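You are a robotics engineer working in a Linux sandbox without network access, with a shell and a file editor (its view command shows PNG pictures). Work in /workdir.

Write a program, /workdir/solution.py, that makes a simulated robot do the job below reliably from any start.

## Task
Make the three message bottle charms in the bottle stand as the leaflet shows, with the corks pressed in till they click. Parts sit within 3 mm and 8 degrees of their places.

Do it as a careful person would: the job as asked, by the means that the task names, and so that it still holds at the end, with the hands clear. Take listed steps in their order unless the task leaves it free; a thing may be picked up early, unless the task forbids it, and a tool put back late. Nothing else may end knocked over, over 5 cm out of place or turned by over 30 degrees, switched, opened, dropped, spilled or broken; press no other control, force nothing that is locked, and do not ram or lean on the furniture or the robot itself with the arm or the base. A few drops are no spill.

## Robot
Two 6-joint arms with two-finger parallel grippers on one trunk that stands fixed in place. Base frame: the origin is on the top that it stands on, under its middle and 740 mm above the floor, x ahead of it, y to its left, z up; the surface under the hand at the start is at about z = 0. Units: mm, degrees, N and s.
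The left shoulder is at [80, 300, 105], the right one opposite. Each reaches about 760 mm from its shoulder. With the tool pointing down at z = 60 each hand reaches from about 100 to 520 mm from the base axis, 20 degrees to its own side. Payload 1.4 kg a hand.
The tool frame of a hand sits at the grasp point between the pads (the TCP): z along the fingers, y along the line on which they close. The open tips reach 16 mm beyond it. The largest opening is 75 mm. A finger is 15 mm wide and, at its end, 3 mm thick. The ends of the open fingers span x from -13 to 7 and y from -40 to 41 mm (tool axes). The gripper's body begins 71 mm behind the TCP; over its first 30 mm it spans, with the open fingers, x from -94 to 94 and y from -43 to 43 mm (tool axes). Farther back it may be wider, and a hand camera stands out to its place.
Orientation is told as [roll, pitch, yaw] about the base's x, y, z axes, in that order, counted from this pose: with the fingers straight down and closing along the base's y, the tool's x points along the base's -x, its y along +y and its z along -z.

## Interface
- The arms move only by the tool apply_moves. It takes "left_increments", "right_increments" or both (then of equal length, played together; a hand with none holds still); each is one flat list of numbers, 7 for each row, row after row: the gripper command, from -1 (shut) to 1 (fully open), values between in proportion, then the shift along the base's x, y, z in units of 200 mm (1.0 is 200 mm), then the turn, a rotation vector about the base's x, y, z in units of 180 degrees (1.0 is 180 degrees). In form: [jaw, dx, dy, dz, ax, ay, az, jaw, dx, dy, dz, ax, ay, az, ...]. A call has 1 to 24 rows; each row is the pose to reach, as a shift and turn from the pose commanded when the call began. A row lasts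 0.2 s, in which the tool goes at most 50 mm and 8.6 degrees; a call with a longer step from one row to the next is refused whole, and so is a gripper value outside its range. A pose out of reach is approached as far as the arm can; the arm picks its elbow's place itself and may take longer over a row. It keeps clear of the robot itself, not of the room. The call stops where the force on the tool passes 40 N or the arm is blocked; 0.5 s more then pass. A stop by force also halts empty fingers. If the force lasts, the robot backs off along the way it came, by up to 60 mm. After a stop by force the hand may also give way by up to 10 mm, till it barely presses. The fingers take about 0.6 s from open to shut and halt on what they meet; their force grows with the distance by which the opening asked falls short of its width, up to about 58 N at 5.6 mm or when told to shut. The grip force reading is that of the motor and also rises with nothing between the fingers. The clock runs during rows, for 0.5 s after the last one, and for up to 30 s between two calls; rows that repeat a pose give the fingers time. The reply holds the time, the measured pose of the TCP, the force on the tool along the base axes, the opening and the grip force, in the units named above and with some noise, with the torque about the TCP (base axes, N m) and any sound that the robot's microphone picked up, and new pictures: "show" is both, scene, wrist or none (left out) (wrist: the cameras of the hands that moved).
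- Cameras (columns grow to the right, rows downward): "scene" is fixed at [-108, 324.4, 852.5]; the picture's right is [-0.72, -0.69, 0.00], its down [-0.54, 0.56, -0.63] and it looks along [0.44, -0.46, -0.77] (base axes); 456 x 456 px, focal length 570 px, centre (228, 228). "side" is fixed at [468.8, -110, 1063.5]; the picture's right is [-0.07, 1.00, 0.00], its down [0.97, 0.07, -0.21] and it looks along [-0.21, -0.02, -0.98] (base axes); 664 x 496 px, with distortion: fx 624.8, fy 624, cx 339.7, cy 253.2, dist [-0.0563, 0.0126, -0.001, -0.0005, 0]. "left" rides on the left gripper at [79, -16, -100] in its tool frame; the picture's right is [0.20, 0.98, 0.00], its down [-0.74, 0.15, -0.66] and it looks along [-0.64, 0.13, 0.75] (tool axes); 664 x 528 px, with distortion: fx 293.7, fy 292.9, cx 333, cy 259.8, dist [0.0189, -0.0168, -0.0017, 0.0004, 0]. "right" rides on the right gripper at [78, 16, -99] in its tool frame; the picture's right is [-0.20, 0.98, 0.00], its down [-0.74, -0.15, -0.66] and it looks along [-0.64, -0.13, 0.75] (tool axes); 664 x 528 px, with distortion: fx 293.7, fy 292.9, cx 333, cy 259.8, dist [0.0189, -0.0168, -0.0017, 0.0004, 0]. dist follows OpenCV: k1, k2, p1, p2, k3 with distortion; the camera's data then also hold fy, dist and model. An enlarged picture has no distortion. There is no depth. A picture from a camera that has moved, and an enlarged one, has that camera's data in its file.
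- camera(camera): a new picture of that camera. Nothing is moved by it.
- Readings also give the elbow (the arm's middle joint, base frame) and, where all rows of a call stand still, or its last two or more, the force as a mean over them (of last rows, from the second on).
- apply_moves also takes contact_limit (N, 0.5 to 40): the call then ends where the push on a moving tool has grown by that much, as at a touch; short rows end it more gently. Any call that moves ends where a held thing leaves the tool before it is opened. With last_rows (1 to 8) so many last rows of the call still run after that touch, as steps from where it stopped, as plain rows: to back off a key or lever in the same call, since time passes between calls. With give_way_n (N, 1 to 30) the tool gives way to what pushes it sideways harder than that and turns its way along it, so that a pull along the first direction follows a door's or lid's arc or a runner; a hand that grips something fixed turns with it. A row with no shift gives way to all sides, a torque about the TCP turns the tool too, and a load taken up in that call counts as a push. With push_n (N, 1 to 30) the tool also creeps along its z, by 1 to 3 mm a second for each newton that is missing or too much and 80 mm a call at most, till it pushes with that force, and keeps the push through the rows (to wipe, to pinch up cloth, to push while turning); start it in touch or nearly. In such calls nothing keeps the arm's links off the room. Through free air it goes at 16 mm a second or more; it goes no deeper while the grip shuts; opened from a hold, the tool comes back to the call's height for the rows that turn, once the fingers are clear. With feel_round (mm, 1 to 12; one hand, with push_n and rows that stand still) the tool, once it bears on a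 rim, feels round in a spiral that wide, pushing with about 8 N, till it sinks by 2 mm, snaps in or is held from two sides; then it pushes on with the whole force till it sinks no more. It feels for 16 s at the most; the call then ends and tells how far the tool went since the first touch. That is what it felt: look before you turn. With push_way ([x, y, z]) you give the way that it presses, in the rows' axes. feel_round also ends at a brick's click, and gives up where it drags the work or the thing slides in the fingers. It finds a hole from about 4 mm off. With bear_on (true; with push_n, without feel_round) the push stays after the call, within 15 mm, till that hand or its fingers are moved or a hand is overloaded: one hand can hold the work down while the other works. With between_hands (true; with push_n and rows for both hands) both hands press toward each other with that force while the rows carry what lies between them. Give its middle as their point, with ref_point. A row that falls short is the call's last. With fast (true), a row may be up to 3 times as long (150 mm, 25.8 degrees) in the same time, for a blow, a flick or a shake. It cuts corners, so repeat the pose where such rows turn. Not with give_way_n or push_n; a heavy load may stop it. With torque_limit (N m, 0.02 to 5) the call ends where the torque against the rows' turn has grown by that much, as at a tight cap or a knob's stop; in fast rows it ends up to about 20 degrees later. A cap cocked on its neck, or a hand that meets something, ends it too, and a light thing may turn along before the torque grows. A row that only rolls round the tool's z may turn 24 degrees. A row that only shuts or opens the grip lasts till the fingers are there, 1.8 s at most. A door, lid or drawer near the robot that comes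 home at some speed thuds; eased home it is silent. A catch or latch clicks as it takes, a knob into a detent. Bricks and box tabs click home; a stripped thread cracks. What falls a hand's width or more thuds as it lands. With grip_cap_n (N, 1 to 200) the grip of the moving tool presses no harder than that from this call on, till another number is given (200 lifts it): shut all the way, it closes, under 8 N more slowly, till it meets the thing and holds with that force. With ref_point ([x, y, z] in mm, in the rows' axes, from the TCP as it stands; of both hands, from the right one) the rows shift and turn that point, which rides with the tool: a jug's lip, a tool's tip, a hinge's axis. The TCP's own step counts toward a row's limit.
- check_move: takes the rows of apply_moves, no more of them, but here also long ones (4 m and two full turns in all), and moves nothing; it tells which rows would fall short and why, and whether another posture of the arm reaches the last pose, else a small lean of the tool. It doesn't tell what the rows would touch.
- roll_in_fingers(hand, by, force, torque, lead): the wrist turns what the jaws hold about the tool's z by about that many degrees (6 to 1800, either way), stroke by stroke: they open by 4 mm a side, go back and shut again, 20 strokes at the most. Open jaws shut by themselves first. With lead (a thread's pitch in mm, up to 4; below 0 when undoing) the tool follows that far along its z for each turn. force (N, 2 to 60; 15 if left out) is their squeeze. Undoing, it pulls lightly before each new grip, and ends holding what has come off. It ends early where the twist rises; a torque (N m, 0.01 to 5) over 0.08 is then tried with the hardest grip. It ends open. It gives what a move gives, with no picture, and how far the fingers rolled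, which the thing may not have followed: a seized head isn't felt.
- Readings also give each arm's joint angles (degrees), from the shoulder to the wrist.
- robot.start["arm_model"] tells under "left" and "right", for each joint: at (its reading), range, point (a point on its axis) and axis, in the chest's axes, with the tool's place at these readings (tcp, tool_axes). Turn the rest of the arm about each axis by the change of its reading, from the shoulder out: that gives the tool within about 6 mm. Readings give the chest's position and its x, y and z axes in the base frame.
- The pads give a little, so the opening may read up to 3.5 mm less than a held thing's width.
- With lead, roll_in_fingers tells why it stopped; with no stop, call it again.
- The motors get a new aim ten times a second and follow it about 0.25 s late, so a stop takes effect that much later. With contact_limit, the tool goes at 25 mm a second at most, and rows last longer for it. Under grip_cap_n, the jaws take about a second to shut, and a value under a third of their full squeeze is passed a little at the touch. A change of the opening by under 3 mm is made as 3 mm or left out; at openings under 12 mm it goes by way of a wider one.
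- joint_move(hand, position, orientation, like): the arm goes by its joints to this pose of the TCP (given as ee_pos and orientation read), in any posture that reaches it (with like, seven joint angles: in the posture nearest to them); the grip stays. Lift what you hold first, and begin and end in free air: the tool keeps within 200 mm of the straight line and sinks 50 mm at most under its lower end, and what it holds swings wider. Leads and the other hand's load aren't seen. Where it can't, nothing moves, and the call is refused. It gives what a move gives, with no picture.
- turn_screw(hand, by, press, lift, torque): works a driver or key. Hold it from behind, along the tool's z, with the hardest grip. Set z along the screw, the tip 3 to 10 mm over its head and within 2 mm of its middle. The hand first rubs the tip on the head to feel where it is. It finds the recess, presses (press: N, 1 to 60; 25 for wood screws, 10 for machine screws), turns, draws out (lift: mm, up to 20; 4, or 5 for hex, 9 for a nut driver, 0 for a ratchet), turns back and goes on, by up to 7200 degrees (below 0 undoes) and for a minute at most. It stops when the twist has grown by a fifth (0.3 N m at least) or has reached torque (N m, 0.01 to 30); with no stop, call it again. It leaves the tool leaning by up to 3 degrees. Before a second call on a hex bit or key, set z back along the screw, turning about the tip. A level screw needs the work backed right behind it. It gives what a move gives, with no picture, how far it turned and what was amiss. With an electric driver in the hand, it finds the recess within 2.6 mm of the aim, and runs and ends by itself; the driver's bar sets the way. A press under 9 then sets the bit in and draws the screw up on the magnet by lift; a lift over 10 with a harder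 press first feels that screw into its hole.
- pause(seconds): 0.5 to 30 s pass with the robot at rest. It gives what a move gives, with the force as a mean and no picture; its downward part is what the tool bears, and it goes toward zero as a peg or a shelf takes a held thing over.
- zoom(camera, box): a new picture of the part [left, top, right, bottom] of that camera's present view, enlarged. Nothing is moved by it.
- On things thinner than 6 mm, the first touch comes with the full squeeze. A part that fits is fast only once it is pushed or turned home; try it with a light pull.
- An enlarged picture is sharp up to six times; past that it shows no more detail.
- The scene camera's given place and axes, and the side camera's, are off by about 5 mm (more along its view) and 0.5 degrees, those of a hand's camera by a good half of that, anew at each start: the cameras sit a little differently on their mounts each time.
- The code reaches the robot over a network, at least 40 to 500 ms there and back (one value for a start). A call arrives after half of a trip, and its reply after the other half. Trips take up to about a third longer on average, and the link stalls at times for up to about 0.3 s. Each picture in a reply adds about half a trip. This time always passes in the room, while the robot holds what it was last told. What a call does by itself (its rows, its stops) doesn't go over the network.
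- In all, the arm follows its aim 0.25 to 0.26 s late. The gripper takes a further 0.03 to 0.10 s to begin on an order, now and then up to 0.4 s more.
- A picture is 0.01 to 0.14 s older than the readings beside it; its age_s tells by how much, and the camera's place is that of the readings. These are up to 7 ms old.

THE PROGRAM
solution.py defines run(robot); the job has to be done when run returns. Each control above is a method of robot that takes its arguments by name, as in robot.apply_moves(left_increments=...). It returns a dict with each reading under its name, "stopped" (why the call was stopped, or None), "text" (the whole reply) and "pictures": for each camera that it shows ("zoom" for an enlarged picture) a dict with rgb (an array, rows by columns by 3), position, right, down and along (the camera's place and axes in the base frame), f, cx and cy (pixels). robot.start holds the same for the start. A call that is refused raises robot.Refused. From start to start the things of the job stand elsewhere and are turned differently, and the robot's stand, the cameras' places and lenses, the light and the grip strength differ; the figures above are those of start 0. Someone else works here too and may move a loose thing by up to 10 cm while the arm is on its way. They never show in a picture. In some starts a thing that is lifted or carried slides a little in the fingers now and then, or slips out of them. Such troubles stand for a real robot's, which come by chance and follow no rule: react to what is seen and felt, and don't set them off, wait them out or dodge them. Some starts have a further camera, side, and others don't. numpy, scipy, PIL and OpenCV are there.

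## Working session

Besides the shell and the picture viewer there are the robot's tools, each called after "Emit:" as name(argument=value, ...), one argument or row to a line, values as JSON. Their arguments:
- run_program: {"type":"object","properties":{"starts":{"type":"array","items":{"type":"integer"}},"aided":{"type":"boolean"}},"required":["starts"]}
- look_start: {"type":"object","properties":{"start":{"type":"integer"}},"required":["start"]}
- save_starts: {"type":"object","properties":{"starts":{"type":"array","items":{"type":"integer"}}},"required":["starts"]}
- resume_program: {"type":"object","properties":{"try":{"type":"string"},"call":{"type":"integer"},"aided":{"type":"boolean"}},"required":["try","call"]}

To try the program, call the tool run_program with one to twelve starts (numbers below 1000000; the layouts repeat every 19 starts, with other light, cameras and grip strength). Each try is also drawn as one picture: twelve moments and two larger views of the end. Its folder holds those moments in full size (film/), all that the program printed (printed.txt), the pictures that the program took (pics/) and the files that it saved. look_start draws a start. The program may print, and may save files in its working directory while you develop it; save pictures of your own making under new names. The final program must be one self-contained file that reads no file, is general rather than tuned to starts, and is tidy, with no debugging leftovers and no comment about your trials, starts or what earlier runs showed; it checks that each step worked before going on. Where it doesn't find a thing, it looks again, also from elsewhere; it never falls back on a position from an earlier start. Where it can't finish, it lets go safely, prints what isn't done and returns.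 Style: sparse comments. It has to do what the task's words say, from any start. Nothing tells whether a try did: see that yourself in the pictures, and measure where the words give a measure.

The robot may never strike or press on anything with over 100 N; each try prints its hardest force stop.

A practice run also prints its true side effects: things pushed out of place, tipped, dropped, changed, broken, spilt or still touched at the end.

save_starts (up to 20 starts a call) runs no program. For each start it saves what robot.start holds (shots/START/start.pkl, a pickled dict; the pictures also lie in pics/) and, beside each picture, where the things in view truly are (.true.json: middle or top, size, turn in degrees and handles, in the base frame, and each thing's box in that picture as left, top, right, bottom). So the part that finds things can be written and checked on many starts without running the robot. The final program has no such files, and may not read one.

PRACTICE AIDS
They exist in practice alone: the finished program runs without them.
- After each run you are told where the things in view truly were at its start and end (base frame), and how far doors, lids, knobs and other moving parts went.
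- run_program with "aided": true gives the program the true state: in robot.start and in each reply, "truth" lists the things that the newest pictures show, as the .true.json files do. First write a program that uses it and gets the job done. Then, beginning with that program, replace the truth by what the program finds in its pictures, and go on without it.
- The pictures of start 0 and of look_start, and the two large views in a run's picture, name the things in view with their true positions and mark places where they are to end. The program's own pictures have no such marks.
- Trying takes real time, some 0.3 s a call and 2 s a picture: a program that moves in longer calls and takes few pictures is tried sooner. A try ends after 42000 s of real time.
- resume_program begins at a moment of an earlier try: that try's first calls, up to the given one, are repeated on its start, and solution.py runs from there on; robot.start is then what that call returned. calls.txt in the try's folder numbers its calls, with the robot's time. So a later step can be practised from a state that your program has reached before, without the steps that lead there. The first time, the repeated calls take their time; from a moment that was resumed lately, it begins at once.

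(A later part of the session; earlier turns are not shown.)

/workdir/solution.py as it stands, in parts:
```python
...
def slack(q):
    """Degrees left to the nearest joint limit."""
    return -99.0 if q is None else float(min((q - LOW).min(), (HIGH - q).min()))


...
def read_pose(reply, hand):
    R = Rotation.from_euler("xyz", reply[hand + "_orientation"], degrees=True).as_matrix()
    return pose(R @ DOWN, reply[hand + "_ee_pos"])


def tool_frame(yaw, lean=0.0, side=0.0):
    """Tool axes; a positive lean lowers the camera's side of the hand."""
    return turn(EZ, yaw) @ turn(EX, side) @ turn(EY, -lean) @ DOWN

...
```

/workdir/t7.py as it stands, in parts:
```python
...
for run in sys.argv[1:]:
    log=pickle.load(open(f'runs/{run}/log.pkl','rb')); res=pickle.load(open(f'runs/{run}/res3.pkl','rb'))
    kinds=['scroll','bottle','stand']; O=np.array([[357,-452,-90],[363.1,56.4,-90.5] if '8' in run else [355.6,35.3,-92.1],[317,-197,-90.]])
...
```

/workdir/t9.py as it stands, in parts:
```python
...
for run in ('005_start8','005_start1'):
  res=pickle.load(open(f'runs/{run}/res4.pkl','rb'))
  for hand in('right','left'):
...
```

View /workdir/v/a.png

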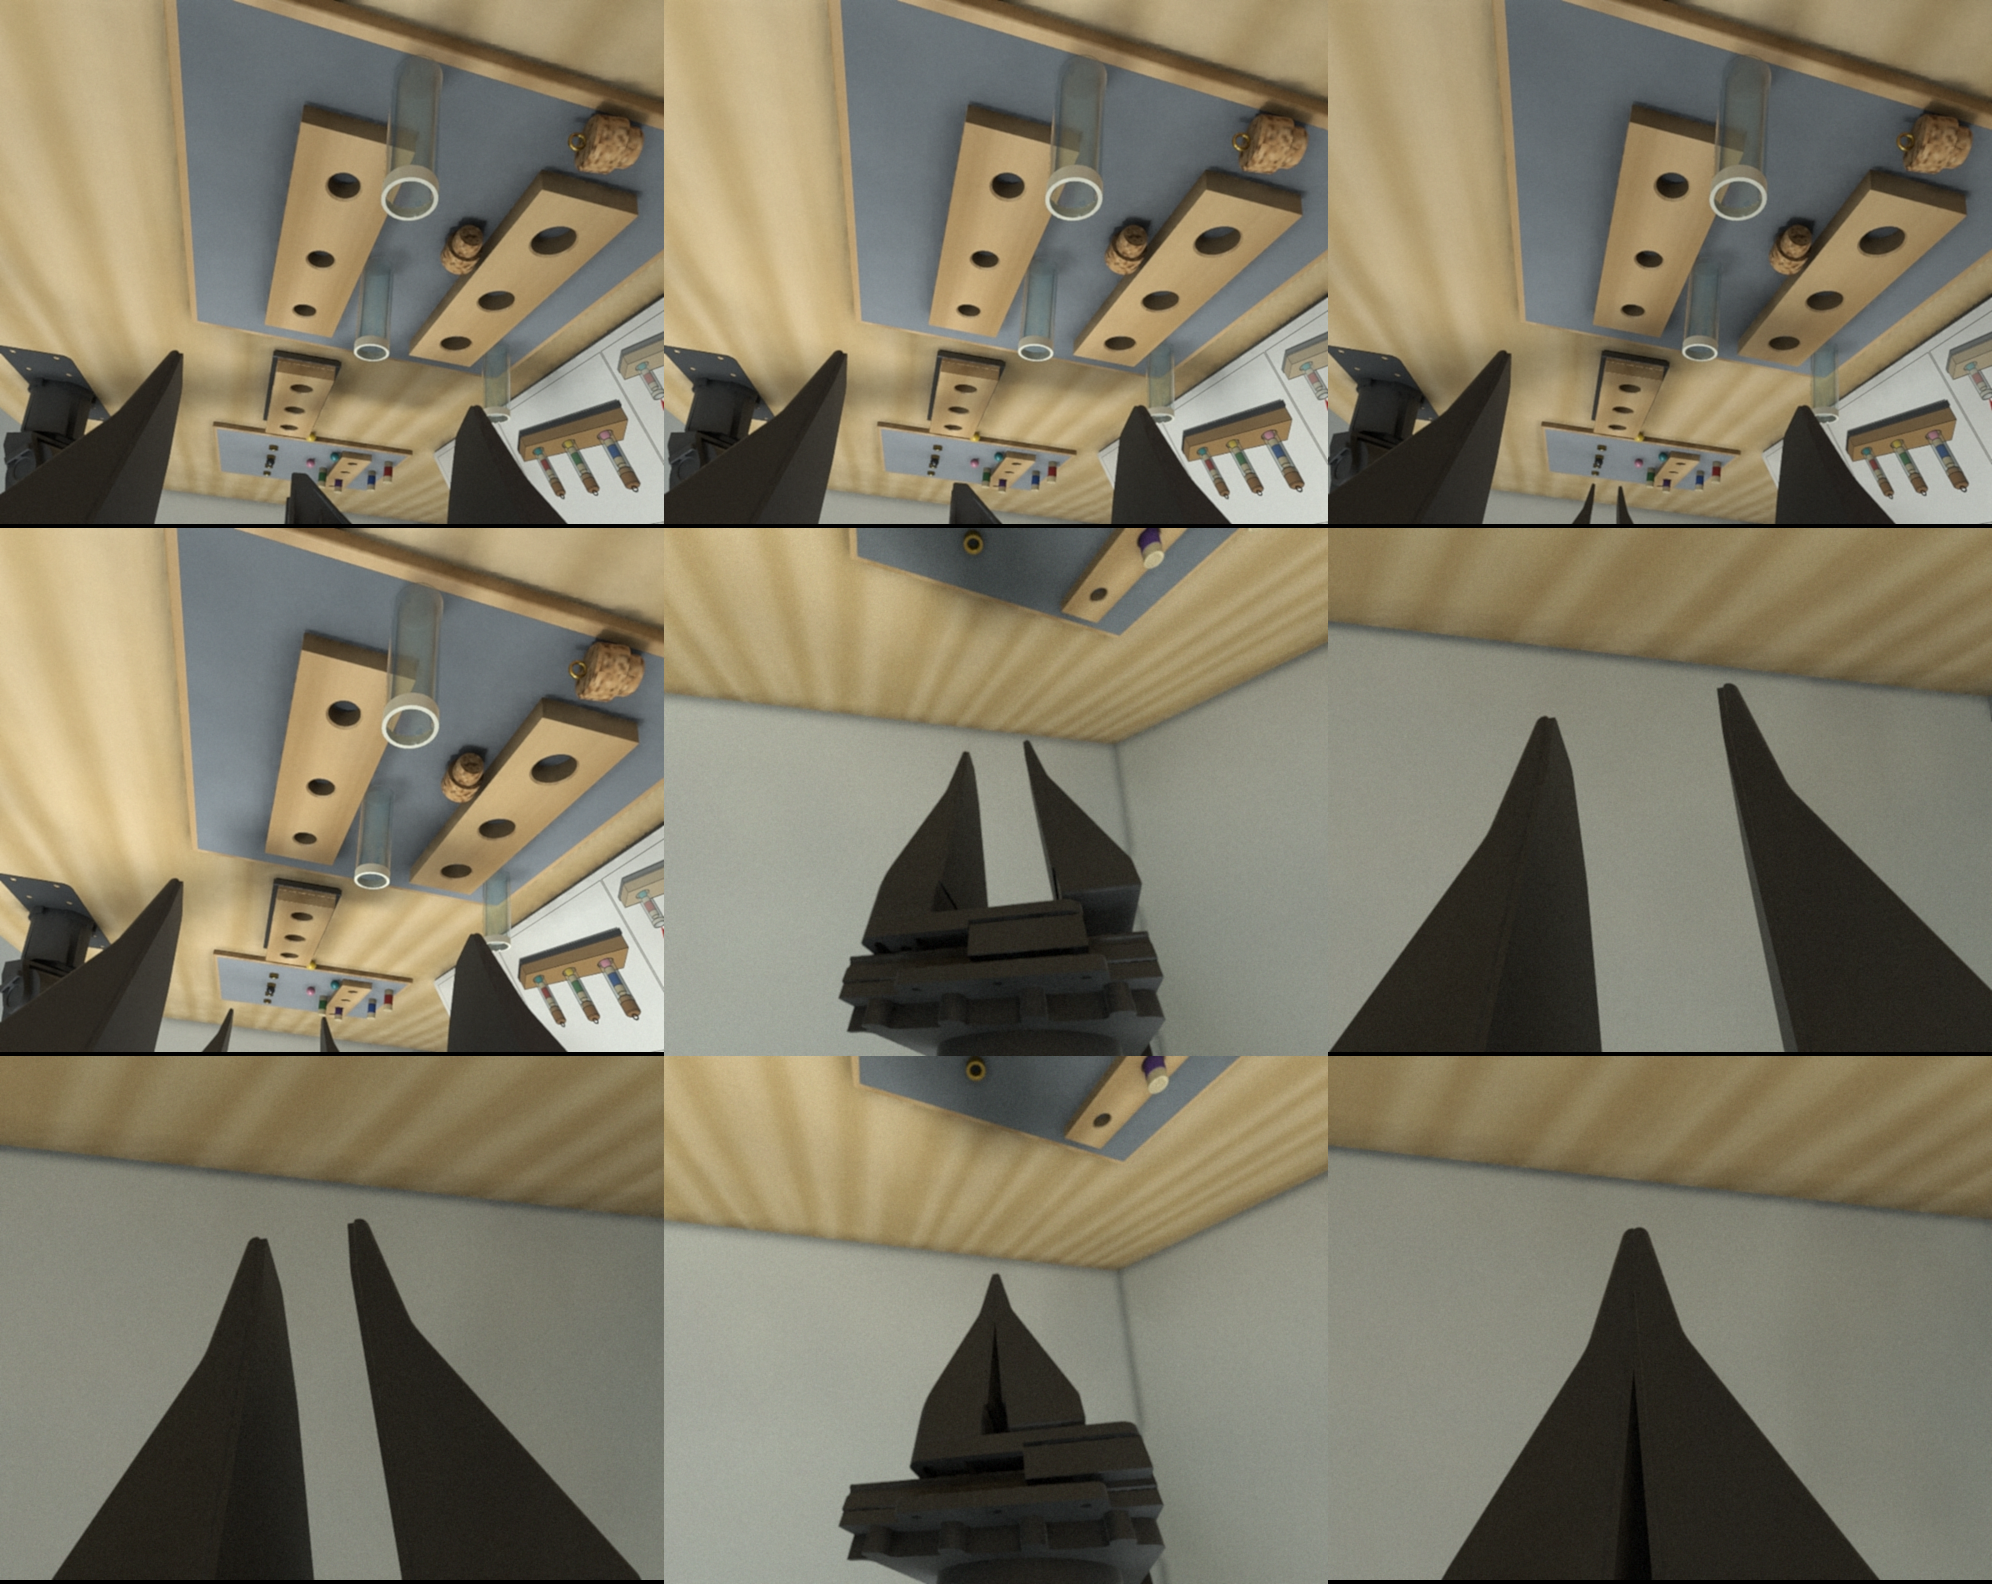

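```bash
cd /workdir; cp src/a_geom.py old_geom.py; cp src/b_view.py old_view.py; cat > src/a_geom.py <<'E'
import math

import cv2
import numpy as np
from scipy.spatial.transform import Rotation

EX, EY, EZ = np.eye(3)


class Trouble(Exception):
    """A step did not work out."""


# ---------------------------------------------------------------- geometry

def norm(v):
    return np.linalg.norm(v, axis=-1)


def unit(v):
    v = np.asarray(v, float)
    return v / np.maximum(norm(v), 1e-12)[..., None]


def turn(axis, degrees):
    """Rotation matrices about one axis, for one angle or many."""
    x, y, z = unit(axis)
    K = np.array([[0, -z, y], [z, 0, -x], [-y, x, 0]])
    a = np.radians(degrees)[..., None, None]
    return np.eye(3) + np.sin(a) * K + (1 - np.cos(a)) * (K @ K)


def rot(degrees):
    return cv2.Rodrigues(np.radians(np.asarray(degrees, float)))[0]


def rotvec(R):
    return Rotation.from_matrix(R).as_rotvec(degrees=True)


def pose(R=None, p=(0, 0, 0)):
    R, p = np.eye(3) if R is None else R, np.asarray(p, float)
    T = np.zeros(np.broadcast_shapes(R.shape[:-2], p.shape[:-1]) + (4, 4))
    T[..., :3, :3], T[..., :3, 3], T[..., 3, 3] = R, p, 1
    return T


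def shift(p):
    return pose(None, p)


def nudge(six):
    return pose(rot(six[3:]), six[:3])


def inv(T):
    R = np.swapaxes(T[..., :3, :3], -1, -2)
    return pose(R, -(R @ T[..., :3, 3:])[..., 0])


def move(T, pts):
    pts = np.asarray(pts, float)
    if T.ndim == 2:
        return pts @ T[:3, :3].T + T[:3, 3]
    return pts @ np.swapaxes(T[:, :3, :3], 1, 2) + T[:, None, :3, 3]


def gap(A, B):
    """Distance and angle between two poses."""
    return norm(A[:3, 3] - B[:3, 3]), norm(rotvec(A[:3, :3].T @ B[:3, :3]))


def blend(A, B, t):
    return pose(rot(t * rotvec(B[:3, :3] @ A[:3, :3].T)) @ A[:3, :3], A[:3, 3] + t * (B[:3, 3] - A[:3, 3]))


def flat(x, y, yaw, z=0.0):
    return pose(turn(EZ, yaw), (x, y, z))


def wrap(a, period=360.0):
    return (a + period / 2) % period - period / 2


def heading(v):
    return np.degrees(np.arctan2(v[..., 1], v[..., 0]))


def bearing(degrees):
    a = np.radians(degrees)
    return np.stack([np.cos(a), np.sin(a), 0 * a], axis=-1)


def angle(a, b):
    return np.degrees(np.arccos(np.clip((unit(a) * unit(b)).sum(-1), -1, 1)))


def grid(*axes):
    return np.stack(np.meshgrid(*axes, indexing="ij"), axis=-1).reshape(-1, len(axes)).astype(float)


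def slope(f, x, h=1e-3):
    """Value and Jacobian of f at x."""
    y = f(x)
    return y, np.array([(f(x + d) - y) / h for d in np.eye(len(x)) * h]).T


# ---------------------------------------------------------------- kinematics

# The arm with all joints at zero, from the foot of its first axis.
AXES = np.array([EZ, EY, EY, EY, -EZ, EX])
PIVOTS = np.array([[0, 0, 0], [20, 0, 105], [20, 0, 369], [265, 0, 429], [339, 0, 429], [339, 0, 429.0]])
TOOL = pose(np.array([-EZ, EY, EX]).T, (505.3, 0, 385))
CENTRES = np.array([[0, 0, 60], [20, 0, 237], [150, 0, 420], [330, 0, 460], [360, 0, 429], [440, 0, 425.0]])
MASSES = np.array([0, 1.4, 1.0, 0.45, 0.4, 0.7])
LOW = np.array([-140, -86, -86, -87, -86, -117.0])
HIGH = np.array([140, 116, 83, 87, 86, 117.0])
DOWN = np.diag([-1.0, 1.0, -1.0])


def links(q):
    q = np.asarray(q, float)
    T, out = np.eye(4), []
    for k, (axis, point) in enumerate(zip(AXES, PIVOTS)):
        R = turn(axis, q[..., k])
        T = T @ pose(R, point - R @ point)
        out.append(T)
    return out


def fk(q):
    return links(q)[-1] @ TOOL


def ik(T):
    """Joint angles for tool poses, limits unchecked; NaN where out of reach."""
    x, z = T[..., :3, 0], T[..., :3, 2]
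    w = T[..., :3, 3] - 166.3 * z - 44 * x
    q1 = heading(w)
    out, side = bearing(q1), bearing(q1 + 90)
    q5 = -np.arcsin(np.clip((z * side).sum(-1), -1, 1))
    pitch = np.arctan2(-z[..., 2], (z * out).sum(-1))
    r, h = (w * out).sum(-1) - 74 * np.cos(pitch) - 20, w[..., 2] + 74 * np.sin(pitch) - 105
    upper, fore, d = 264.0, math.hypot(245, 60), np.hypot(r, h)
    d = np.where((d > 110) & (d < upper + fore - 0.5), d, np.nan)
    q2 = np.arctan2(r, h) - np.arccos((upper ** 2 + d ** 2 - fore ** 2) / (2 * upper * d))
    q23 = np.arctan2(upper * np.cos(q2) - h, r - upper * np.sin(q2)) + math.atan2(60, 245)
    under = -np.sin(pitch)[..., None] * out - np.cos(pitch)[..., None] * EZ
    q6 = np.arctan2((np.cross(under, x) * z).sum(-1), (under * x).sum(-1))
    return np.degrees(np.stack([np.radians(q1), q2, q23 - q2, pitch - q23, q5, q6], axis=-1))


def slack(q):
    """Degrees left to the nearest joint limit."""
    return np.nan_to_num(np.minimum(q - LOW, HIGH - q).min(-1), nan=-99.0)


def loads(q):
    """Torque of the arm's weight on each joint, in N m."""
    frames = links(q)
    moment, mass, out = 0.0, 0.0, []
    for T, axis, point, centre, m in reversed(list(zip(frames, AXES, PIVOTS, CENTRES, MASSES))):
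        moment, mass = moment + m * (T[..., :3, :3] @ centre + T[..., :3, 3]), mass + m
        lever = moment - mass * (T[..., :3, :3] @ point + T[..., :3, 3])
        out.append((np.cross(lever, -9.81e-3 * EZ) * (T[..., :3, :3] @ axis)).sum(-1))
    return np.stack(out[::-1], axis=-1)


def read_pose(reply, hand):
    R = Rotation.from_euler("xyz", reply[hand + "_orientation"], degrees=True).as_matrix()
    return pose(R @ DOWN, reply[hand + "_ee_pos"])


def tool_frame(yaw, lean=0.0, side=0.0):
    """Tool axes; a positive lean lowers the camera's side of the hand."""
    return turn(EZ, yaw) @ turn(EX, side) @ turn(EY, np.negative(lean)) @ DOWN
E
cat > src/b_view.py <<'E'


# ---------------------------------------------------------------- pictures

class View:
    """An undistorted picture with its pinhole model and its pose T in the room."""

    def __init__(self, pic):
        rgb = np.ascontiguousarray(pic["rgb"])
        self.f = float(pic["f"])
        self.c = np.array([pic["cx"], pic["cy"]]) - 0.5
        self.size = np.array(rgb.shape[1::-1])
        if pic.get("dist") is not None:
            K = np.array([[self.f, 0, self.c[0]], [0, pic.get("fy", self.f), self.c[1]], [0, 0, 1]])
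            even = K.copy()
            even[1, 1] = self.f
            maps = cv2.initUndistortRectifyMap(K, np.asarray(pic["dist"], float), None, even, rgb.shape[1::-1], cv2.CV_32FC1)
            rgb = cv2.remap(rgb, *maps, cv2.INTER_CUBIC, borderMode=cv2.BORDER_REPLICATE)
        self.rgb = cv2.GaussianBlur(rgb.astype(np.float32), (0, 0), 0.7)
        axes = np.array([pic["right"], pic["down"], pic["along"]], float).T
        self.told = self.T = pose(Rotation.from_matrix(axes).as_matrix(), pic["position"])
        self.free = np.ones(rgb.shape[:2], np.uint8)

    @property
    def eye(self):
        return self.T[:3, 3]

    def pixels(self, pts, T=None):
        X = move(inv(self.T if T is None else T), pts)
        return np.clip(X[..., :2] / np.maximum(X[..., 2:], 1e-3) * self.f + self.c, -2e4, 2e4)

    def rays(self, uv):
        d = (np.asarray(uv, float) - self.c) / self.f
        return unit(np.concatenate([d, np.ones_like(d[..., :1])], axis=-1) @ self.T[:3, :3].T)

    def on_plane(self, uv, z):
        d = self.rays(uv)
        return self.eye + d * ((z - self.eye[2]) / np.minimum(d[..., 2:], -1e-3))

    def sees(self, uv, margin=2):
        inside = ((uv >= margin) & (uv <= self.size - 1 - margin)).all(axis=-1)
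        ij = np.clip(np.round(uv), 0, self.size - 1).astype(int)
        return inside & (self.free[ij[..., 1], ij[..., 0]] > 0)

    def hide(self, pts, grow=0.0):
        """Marks the outline of a convex solid as hidden, grown by some mm."""
        X = move(inv(self.T), pts)
        X = X[X[:, 2] > 8]
        if len(X) > 2:
            uv = X[:, :2] / X[:, 2:] * self.f + self.c
            uv = (uv[:, None] + bearing(np.arange(0, 360, 45))[:, :2] * (grow * self.f / X[:, 2])[:, None, None])
            cv2.fillConvexPoly(self.free, cv2.convexHull(np.round(uv).astype(np.int32).reshape(-1, 2)), 0)

    def from_above(self, low, high, step, z):
        """The picture laid on a level plane: colours, where they count, and the places."""
        xs, ys = np.meshgrid(np.arange(low[0], high[0], step), np.arange(low[1], high[1], step))
        pts = np.dstack([xs, ys, np.full(xs.shape, float(z))])
        uv = self.pixels(pts)
        blur = 0.4 * step * self.f / (self.eye[2] - z)
        image = cv2.GaussianBlur(self.rgb, (0, 0), blur) if blur > 0.8 else self.rgb
        return sample(image, uv), self.sees(uv) & (unit(pts - self.eye)[..., 2] < -0.4), pts


def sample(image, uv):
    uv = np.asarray(uv, np.float32)
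    table = uv.reshape(-1, uv.shape[-2], 2)
    out = [cv2.remap(image, part[..., 0], part[..., 1], cv2.INTER_LINEAR, borderMode=cv2.BORDER_REPLICATE)
           for part in np.array_split(table, len(table) // 30000 + 1)]
    return np.concatenate(out).reshape(uv.shape[:-1] + image.shape[2:])


def blueness(rgb):
    return np.log((rgb[..., 2] + 8) / (rgb[..., 0] + 8))


def peak(rows, steps):
    """Place and height of each row's maximum, to a fraction of a step."""
    k = rows.argmax(1)
    inner = (k > 0) & (k < rows.shape[1] - 1)
    k = np.clip(k, 1, rows.shape[1] - 2)
    a, b, c = (rows[np.arange(len(k)), k + d] for d in (-1, 0, 1))
    fraction = np.clip(0.5 * (a - c) / np.minimum(a - 2 * b + c, -1e-6), -1, 1)
    return steps[k] + fraction * (steps[1] - steps[0]), b * inner


def image_normals(view, pts, along, out, T=None):
    uv = view.pixels(pts, T)
    t = view.pixels(pts + 0.2 * along, T) - uv
    n = unit(np.stack([-t[:, 1], t[:, 0]], axis=1))
    return uv, n * np.where(((view.pixels(pts + 0.2 * out, T) - uv) * n).sum(1) < 0, -1, 1)[:, None]
E
cat > src/c_room.py <<'E'


# ---------------------------------------------------------------- boards and stand

# In their own frames x runs along the rows of holes. A rack is (y, half length, half width, top, holes, radius).
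BOARD, FELT, FELT_Z = (120, 130, 8), (115, 125), 8.45
STAND_TOP, STAND_FLOOR, HOLES = 22.0, 10.0, (-56, 0, 56)
RACKS = {
    "bottle board": [(60, 84, 25, 20, HOLES, 10.9), (-50, 84, 25, 18, HOLES, 8.0)],
    "scroll board": [(60, 100, 20, 18, (-75, -25, 25, 75), 6.9)],
    "stand": [(0, 84, 25, STAND_TOP, HOLES, 10.5)],
}
BRIGHTER, LESS_BLUE = np.array([1.0, 0, 0]), np.array([1.0, 0, -1])


def fixture_edges(name, eye):
    """Points on a fixture's edges, their directions, outward normals and the outward change of colour."""
    rows = []

    def box(y, a, b, z, change, wanted=lambda n, facing: True):
        for n, half, length in ((EX, a, b), (-EX, a, b), (EY, b, a), (-EY, b, a)):
            middle, along = n * half + (0, y, z), np.cross(EZ, n)
            if wanted(n, unit(eye - middle) @ n):
                t = np.arange(2.5 - length, length - 2, 4.0)[:, None]
                rows.append((middle + t * along, along, n, change))

    for y, a, b, top, holes, radius in RACKS[name]:
        box(y, a - 0.15, b - 0.12, top, -BRIGHTER)
        n = bearing(np.arange(0, 360, 22.5))
        rows += [(n * radius + (x, y, top), np.cross(EZ, n), n, BRIGHTER) for x in holes]
    if name == "stand":
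        box(0, 84, 25, 6, -BRIGHTER, lambda n, facing: facing > 0.25)
        box(0, 84, 30, 6, BRIGHTER, lambda n, facing: n[1] and -0.15 < facing < 0)
    else:
        box(0, *FELT, FELT_Z, LESS_BLUE)
    return [np.concatenate([np.broadcast_to(row[k], row[0].shape) for row in rows]) for k in range(4)]


def fixture_boxes(name):
    """Solid boxes standing on the table, as (y, half length, half width, top)."""
    return [rack[:4] for rack in RACKS[name]] + [(0, 84, 30, 6) if name == "stand" else (0, *BOARD)]


def match_edges(view, name, place, reach, T):
    """Pairs the fixture's edges with steps of colour up to reach pixels away."""
    own, along, out, change = fixture_edges(name, move(inv(place), T[:3, 3]))
    pts = move(place, own)
    uv, n = image_normals(view, pts, along @ place[:3, :3].T, out @ place[:3, :3].T, T)
    steps = np.arange(-reach - 1.5, reach + 1.6, 0.5)
    line = uv[:, None] + n[:, None] * steps[:, None]
    colour = (sample(view.rgb, line) * change[:, None]).sum(-1)
    rise = (colour[:, 4:] - colour[:, :-4]) * view.sees(line[:, 2:-2])
    offset, height = peak(rise * (1 - 0.3 * (steps[2:-2] / (reach + 1)) ** 2), steps[2:-2])
    shown = view.sees(uv) & (norm(pts - T[:3, 3]) < 520) & (unit(pts - T[:3, 3])[:, 2] < -0.25)
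    found = shown & (height > 0.045 * sample(view.rgb[..., 0], uv).clip(70))
    return own[found], n[found], (uv + n * offset[:, None])[found], int(shown.sum())


def edge_score(view, name, place, T, width=3.0):
    """How well the fixture's straight edges agree with the picture, blurred over some mm."""
    own, _, out, change = fixture_edges(name, move(inv(place), T[:3, 3]))
    keep = change[:, 2] != 0
    inner, outer = (view.pixels(move(place, own[keep] + s * width * out[keep]), T) for s in (-1, 1))
    step = blueness(sample(view.rgb, inner)) - blueness(sample(view.rgb, outer))
    return (np.clip(step, -0.1, 0.4) * view.sees(inner) * view.sees(outer)).sum()


def best_places(layers, kernels, pts, yaws, count):
    """Slides turned kernels over pictures from above; gives the best (x, y, yaw)."""
    found = []
    for yaw in yaws:
        score = sum(cv2.filter2D(layer.astype(np.float32), -1, kernel.astype(np.float32), borderType=cv2.BORDER_CONSTANT)
                    for layer, kernel in zip(layers, kernels(yaw)))
        at = np.unravel_index(score.argmax(), score.shape)
        found.append((score[at], np.array([*pts[at][:2], yaw])))
    found.sort(key=lambda item: -item[0])
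    kept = []
    for _, p in found:
        if all(norm(p[:2] - k[:2]) > 30 or abs(wrap(p[2] - k[2])) > 20 for k in kept):
            kept.append(p)
    return kept[:count]


def guess_places(view, name, taken):
    """Rough places of a fixture in one picture, outside the fixtures in taken."""
    stand = name == "stand"
    step, half = (2.0, 96) if stand else (5.0, 200)
    rgb, valid, pts = view.from_above((80, -850), (700, 420), step, STAND_TOP if stand else FELT_Z)
    for other, place in taken.items():
        if other != "stand":
            valid &= (np.abs(move(inv(place), pts)[..., :2]) > BOARD[:2]).any(-1)
    if valid.sum() * step ** 2 < 20000:
        return []
    span = np.arange(-half, half + 1, step)
    around = np.dstack([*np.meshgrid(span, span), np.zeros((len(span),) * 2)])
    if stand:
        light = np.log(rgb[..., 0] + 8)
        gx, gy = cv2.Sobel(light, -1, 1, 0), cv2.Sobel(light, -1, 0, 1)
        weight = cv2.erode(valid.astype(np.uint8), np.ones((5, 5))) / (np.hypot(gx, gy) + 0.5)

        def holes(yaw):
            d = around[:, :, None] - np.outer(HOLES, bearing(yaw))
            ring = (unit(d) * np.exp(-0.5 * ((norm(d) - 10.5) / 1.8) ** 2)[..., None]).sum(2)
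            return ring[..., 0], ring[..., 1]

        return best_places((gx * weight, gy * weight), holes, pts, np.arange(-180, 0, 2.0), 4)
    blue = blueness(rgb)
    felt = np.clip((blue - np.percentile(blue[valid], 25) - 0.4) / 0.25, -1, 1) * valid

    def pattern(yaw):
        x, y, _ = np.moveaxis(around @ turn(EZ, yaw), -1, 0)
        margin = np.maximum(np.abs(x) - FELT[0], np.abs(y) - FELT[1])
        kernel = np.where(margin < 0, 1.0, -1.5 * (margin < 25))
        for middle, a, b, *_ in RACKS[name]:
            kernel[(np.abs(x) < a) & (np.abs(y - middle) < b)] = -2.0
        return (kernel,)

    return best_places((felt,), pattern, pts, np.arange(-180, 180, 5.0), 3)


# What sets a true tool pose off from the read one: (name, expected value, spread).
ARM_ERRORS = [
    ("offset", [0] * 6, [0.7, 1.0, 1.0, 2.5, 2.0, 2.0]),
    ("sag", [0, 0.045, 0.05, 0.25, 0.42, 0], [0, 0.02, 0.04, 0.1, 0.15, 0]),
    ("play", [-0.08, 0, 0, 0.15, 0.09, 0.11], [0.025, 0, 0, 0.06, 0.04, 0.05]),
    ("foot", [3, 0, -1, 0, -0.8, 0], [9, 6, 5, 0.4, 0.7, 0]),
    ("mount", [0] * 6, [2.2, 2.2, 2.2, 0.35, 0.35, 0.35]),
    ("drift", [0] * 6, [0.3, 0.3, 0.3, 0.06, 0.06, 0.06]),
]
ERROR = {name: slice(6 * k, 6 * k + 6) for k, (name, _, _) in enumerate(ARM_ERRORS)}
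ERROR_MEAN, ERROR_SPREAD = (np.concatenate([row[k] for row in ARM_ERRORS]).astype(float) for k in (1, 2))


def joint_error(errors, torque, lash):
    bearing_on = np.tanh(torque / 0.05)
    bearing_on[..., 0] = lash
    return errors[ERROR["offset"]] + errors[ERROR["sag"]] * torque + errors[ERROR["play"]] * bearing_on


class Estimate:
    """One Kalman filter over both arms' errors and the places of the fixtures."""

    def __init__(self):
        n = len(ERROR_MEAN)
        self.index = {"left": np.arange(n), "right": np.arange(n, 2 * n)}
        self.index.update({name: 2 * n + 3 * k + np.arange(3) for k, name in enumerate(RACKS)})
        self.x = np.concatenate([ERROR_MEAN, ERROR_MEAN, np.zeros(3 * len(RACKS))])
        self.P = np.diag(np.concatenate([ERROR_SPREAD, ERROR_SPREAD, np.ones(3 * len(RACKS))]) ** 2)
        self.known = set()

    def __getitem__(self, name):
        return self.x[self.index[name]]

    def place(self, name):
        return flat(*self[name])

    def places(self):
        return {name: self.place(name) for name in RACKS if name in self.known}

    def loosen(self, name, mm, degrees):
        k = self.index[name]
        self.P[k, k] += np.square([mm, mm, degrees])

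    def age(self, hand, travel):
        """The part of an arm's error that the model misses fades as the joints move."""
        k, keep = self.index[hand][ERROR["drift"]], math.exp(-0.02 - travel / 40)
        self.x[k] *= keep
        self.P[k] *= keep
        self.P[:, k] *= keep
        self.P[k, k] += (1 - keep ** 2) * ERROR_SPREAD[ERROR["drift"]] ** 2

    def fit(self, view, hand, camera, names, x, P, first_reach):
        """Fits the named fixtures' edges; gives the new state and, for each, (edges matched, edges in view)."""
        arm, prior = self.index[hand], x.copy()
        told = {name: (0, 0) for name in names}
        T = camera(x[arm])
        reaches = [r for r in (14, 10, 7, 4.5, 3) if r <= first_reach] + [2, 2]
        for reach in reaches:
            T0 = camera(x[arm])
            _, A = slope(lambda e: (lambda D: np.r_[D[:3, 3], rotvec(D[:3, :3])])(inv(T0) @ camera(e)), x[arm])
            H, g = np.zeros_like(P), np.zeros_like(x)
            for name in names:
                at = x[self.index[name]]
                own, n, uv, shown = match_edges(view, name, flat(*at), reach, T0)
                told[name] = (0, shown)
                if len(own) < 8:
                    continue
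                r, J = slope(lambda d: ((view.pixels(move(flat(*(at + d[6:])), own), T0 @ nudge(d[:6])) - uv) * n).sum(1),
                             np.zeros(9))
                told[name] = (int((np.abs(r) < 0.8).sum()), shown)
                rows = np.zeros((len(r), len(x)))
                rows[:, arm], rows[:, self.index[name]] = J[:, :6] @ A, J[:, 6:]
                scale = max(0.45, reach / 3.5 * (reach > 2))
                w = 1 / (1 + (r / scale) ** 2) / (2 * scale) ** 2
                H += rows.T @ (rows * w[:, None])
                g += rows.T @ (w * (rows @ (x - prior) - r))
            after = np.linalg.solve(np.eye(len(x)) + P @ H, P)
            x = prior + after @ g
        return x, (after + after.T) / 2, told

    def doubt(self, hand, camera):
        """Spread of the camera's direction and place against the fixtures, as degrees."""
        arm = self.index[hand]
        T0 = camera(self.x[arm])
        _, A = slope(lambda e: rotvec((inv(T0) @ camera(e))[:3, :3]), self.x[arm])
        return math.sqrt(np.linalg.eigvalsh(A @ self.P[np.ix_(arm, arm)] @ A.T).max())

    def aimed(self, view, hand, camera, places):
        """The state with the wrist's offsets searched coarsely, for an arm not yet calibrated."""
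        arm = self.index[hand]
        T0 = camera(self.x[arm])
        boards = {name: place for name, place in places.items() if name != "stand"}
        turns = grid(np.arange(-7, 7.1, 1.0), np.arange(-7, 7.1, 1.0), np.arange(-4, 4.1, 2.0))
        scores = [sum(edge_score(view, name, place, T0 @ pose(rot(t))) for name, place in boards.items()) for t in turns]
        _, A = slope(lambda e: (lambda D: np.r_[D[:3, 3], rotvec(D[:3, :3])])(inv(T0) @ camera(e)), self.x[arm])
        C = self.P[:, arm] @ A.T
        want = np.r_[0, 0, 0, turns[int(np.argmax(scores))]]
        return self.x + C @ np.linalg.solve(A @ C[arm] + np.diag([1, 1, 1, 0.01, 0.01, 0.01]), want)

    def update(self, view, hand, camera):
        """Takes in a wide picture; gives the fixtures that are in view but not where they were."""
        names, lost = [name for name in RACKS if name in self.known], []
        doubt = self.doubt(hand, camera)
        while names:
            rough = doubt > 1.2 and names != ["stand"]
            P, x = self.P, self.x
            if rough:
                start = self.aimed(view, hand, camera, {name: self.place(name) for name in names})
                x, P = start, P * 1.0
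            x, P, told = self.fit(view, hand, camera, names, x, P, 14 if doubt > 0.6 else 4.5)
            share = {name: good / shown for name, (good, shown) in told.items() if shown > 60}
            worst = min(share, key=share.get, default=None)
            if worst is None or share[worst] > 0.3:
                if share:
                    self.x, self.P = x, P
                break
            names.remove(worst)
            lost.append(worst)
        view.T = camera(self[hand])
        return lost

    def find(self, view, hand, camera, name):
        """Looks for a fixture anywhere in a wide picture."""
        taken = {other: place for other, place in self.places().items() if other != name}
        k, best = self.index[name], (0.0, None, None)
        for guess in guess_places(view, name, taken):
            x, P = self.x.copy(), self.P.copy()
            x[k], P[k], P[:, k] = guess, 0, 0
            P[k, k] = np.square([30, 30, 10])
            for _ in range(2):
                x, after, told = self.fit(view, hand, camera, [name], x, P, 14 if name != "stand" else 4.5)
            good, shown = told[name]
            if shown > (150 if name == "stand" else 220) and good / shown > best[0]:
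                best = (good / shown, x, after)
        if best[0] > (0.4 if name == "stand" else 0.6):
            _, self.x, self.P = best
            self.known.add(name)
            view.T = camera(self[hand])
            return True
        return False
E
cat > t10.py <<'E'
exec(''.join(open(f'src/{n}.py').read() for n in('a_geom','b_view','c_room')))
import pickle,sys,time
np.set_printoptions(precision=2,suppress=True,linewidth=180)
FOOT={'left':shift((60,300,0)),'right':shift((60,-300,0))}
for run in sys.argv[1:]:
    log=pickle.load(open(f'runs/{run}/log.pkl','rb')); res=pickle.load(open(f'runs/{run}/res4.pkl','rb'))
    E=Estimate(); lastq={}
    for i,(e,r) in enumerate(zip(log,res)):
        t=time.time(); h=e['hand']; v=View(e['pic']); v.free=r['mask']
        if h not in lastq: M=inv(read_pose(e['read'],h))@v.told
        q=ik(inv(FOOT[h])@v.told@inv(M)); dq=q-lastq.get(h,q); lastq[h]=q; tq=loads(q)
        E.age(h,np.abs(dq).max())
        cam=lambda er: FOOT[h]@nudge(er[ERROR['foot']])@fk(q+joint_error(er,tq,np.sign(dq[0])))@nudge(er[ERROR['drift']])@nudge(er[ERROR['mount']])@M
        pre=cam(E[h]); v.T=pre; d=E.doubt(h,cam)
        lost=E.update(v,h,cam); f=[]
        for name in RACKS:
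            if name not in E.known and (name!='stand' or E.known): f.append((name,E.find(v,h,cam,name)))
        if i<8 or 44<i<50 or i%10==0 or lost: print(i,h,'doubt %.2f'%d,'inno',np.array(gap(pre,v.T)),'ref',np.array(gap(inv(E.place('scroll board'))@v.T,inv(flat(357,-452,-90))@r['T'])),lost,f,'%.1fs'%(time.time()-t))
    print({n:E[n] for n in RACKS}); print(E['right'].reshape(6,6))
E
python3 t10.py 005_start1 005_start8
```

```text
0 right doubt 3.08 inno [0. 0.] ref [596.3   92.39] [] [('bottle board', False), ('scroll board', False)] 1.3s
1 right doubt 3.08 inno [3.86 2.76] ref [0.36 0.03] [] [('bottle board', False), ('scroll board', True), ('stand', False)] 3.0s
2 right doubt 2.25 inno [2.88 2.04] ref [0.96 0.22] [] [('bottle board', False), ('stand', False)] 3.1s
3 right doubt 0.89 inno [4.88 1.04] ref [0.47 0.15] [] [('bottle board', True), ('stand', False)] 2.5s
4 right doubt 0.74 inno [3.45 0.58] ref [1.05 0.22] [] [('stand', True)] 1.9s
5 right doubt 0.70 inno [0.56 0.16] ref [0.53 0.16] [] [] 0.1s
6 right doubt 0.67 inno [0.37 0.03] ref [0.24 0.03] [] [] 0.1s
7 right doubt 0.68 inno [1.42 0.08] ref [1.61 0.28] ['stand'] [] 0.2s
10 right doubt 0.66 inno [1.23 0.22] ref [0.89 0.11] [] [] 0.1s
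14 right doubt 0.65 inno [0.71 0.1 ] ref [1.54 0.27] ['stand'] [] 0.2s
18 right doubt 0.65 inno [0.63 0.06] ref [0.42 0.12] ['stand'] [] 0.2s
20 right doubt 0.65 inno [0.47 0.07] ref [0.48 0.1 ] [] [] 0.1s
23 right doubt 0.65 inno [0.13 0.08] ref [0.9  0.18] ['stand'] [] 0.2s
30 right doubt 0.64 inno [0.26 0.03] ref [1.18 0.11] [] [] 0.1s
37 right doubt 0.64 inno [0.27 0.03] ref [0.43 0.04] ['stand'] [] 0.2s
38 right doubt 0.64 inno [0.27 0.04] ref [0.38 0.09] ['stand'] [] 0.2s
40 right doubt 0.64 inno [0.27 0.08] ref [0.26 0.08] [] [] 0.1s
45 left doubt 3.03 inno [6.87 3.32] ref [1.14 0.11] [] [] 1.8s
46 left doubt 0.87 inno [5.66 2.64] ref [0.69 0.07] [] [] 0.1s
47 left doubt 0.59 inno [6.3  0.17] ref [1.41 0.09] [] [] 0.1s
48 left doubt 0.45 inno [0.37 0.16] ref [0.99 0.07] [] [] 0.1s
49 left doubt 0.44 inno [0.64 0.07] ref [1.13 0.1 ] [] [] 0.1s
50 left doubt 0.44 inno [0.57 0.08] ref [1.33 0.12] [] [] 0.1s
60 left doubt 0.43 inno [0.21 0.05] ref [1.1  0.08] [] [] 0.1s
70 left doubt 0.42 inno [0.6  0.01] ref [0.87 0.05] [] [] 0.1s
{'bottle board': array([354.38,  32.58, -93.52]), 'scroll board': array([ 343.55, -455.4 ,  -91.4 ]), 'stand': array([ 308.37, -255.25,  -91.34])}
[[-1.06 -0.13 -0.27  3.57  1.38 -2.37]
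 [ 0.    0.05  0.07  0.34  0.34  0.  ]
 [-0.07  0.    0.    0.11  0.13  0.1 ]
 [ 6.56  6.64 -3.22 -0.02 -0.52  0.  ]
 [ 1.46 -0.28 -1.61 -0.14  0.21 -0.07]
 [ 0.02  0.02 -0.02  0.    0.01 -0.04]]
0 right doubt 3.08 inno [0. 0.] ref [588.93  88.94] [] [('bottle board', False), ('scroll board', False)] 1.3s
1 right doubt 3.08 inno [1.38 0.99] ref [0.47 0.02] [] [('bottle board', False), ('scroll board', True), ('stand', False)] 2.9s
2 right doubt 2.25 inno [3.17 1.1 ] ref [0.35 0.07] [] [('bottle board', False), ('stand', False)] 3.2s
3 right doubt 0.88 inno [2.16 1.51] ref [1.45 0.12] [] [('bottle board', True), ('stand', False)] 2.5s
4 right doubt 0.73 inno [3.36 0.42] ref [0.48 0.12] [] [('stand', False)] 1.9s
5 right doubt 0.71 inno [1.02 0.08] ref [1.33 0.21] [] [('stand', True)] 1.9s
6 right doubt 0.67 inno [0.88 0.05] ref [0.63 0.1 ] [] [] 0.1s
7 right doubt 0.67 inno [0.57 0.06] ref [0.6  0.12] [] [] 0.1s
10 right doubt 0.66 inno [0.43 0.05] ref [0.74 0.04] [] [] 0.1s
20 right doubt 0.66 inno [0.28 0.03] ref [0.48 0.11] [] [] 0.1s
30 right doubt 0.65 inno [0.33 0.05] ref [0.81 0.06] [] [] 0.1s
40 right doubt 0.65 inno [0.23 0.06] ref [0.2  0.04] [] [] 0.1s
45 left doubt 3.03 inno [5.04 2.59] ref [0.71 0.07] [] [] 1.8s
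46 left doubt 0.87 inno [2.48 1.37] ref [0.34 0.02] [] [] 0.1s
47 left doubt 0.57 inno [0. 0.] ref [8.59 0.16] ['stand', 'bottle board'] [] 0.2s
48 left doubt 0.46 inno [1.77 0.14] ref [0.43 0.05] [] [] 0.1s
49 left doubt 0.49 inno [3.52 0.3 ] ref [0.53 0.1 ] [] [] 0.1s
50 left doubt 0.45 inno [0.2  0.07] ref [0.64 0.06] [] [] 0.1s
60 left doubt 0.43 inno [0.31 0.03] ref [0.61 0.07] [] [] 0.1s
70 left doubt 0.43 inno [0.4  0.05] ref [0.48 0.03] [] [] 0.1s
{'bottle board': array([362.28,  56.61, -89.81]), 'scroll board': array([ 362.02, -452.61,  -89.34]), 'stand': array([ 319.  , -197.94,  -89.31])}
[[ 1.02  0.31  0.22 -0.85  1.18  1.21]
 [ 0.    0.04  0.04  0.23  0.45  0.  ]
 [-0.07  0.    0.    0.13  0.09  0.11]
 [ 3.94 -3.49  0.31  0.07 -1.13  0.  ]
 [ 1.88 -2.35  0.17  0.14  0.42  0.08]
 [-0.09  0.04  0.16  0.   -0.   -0.  ]]
```

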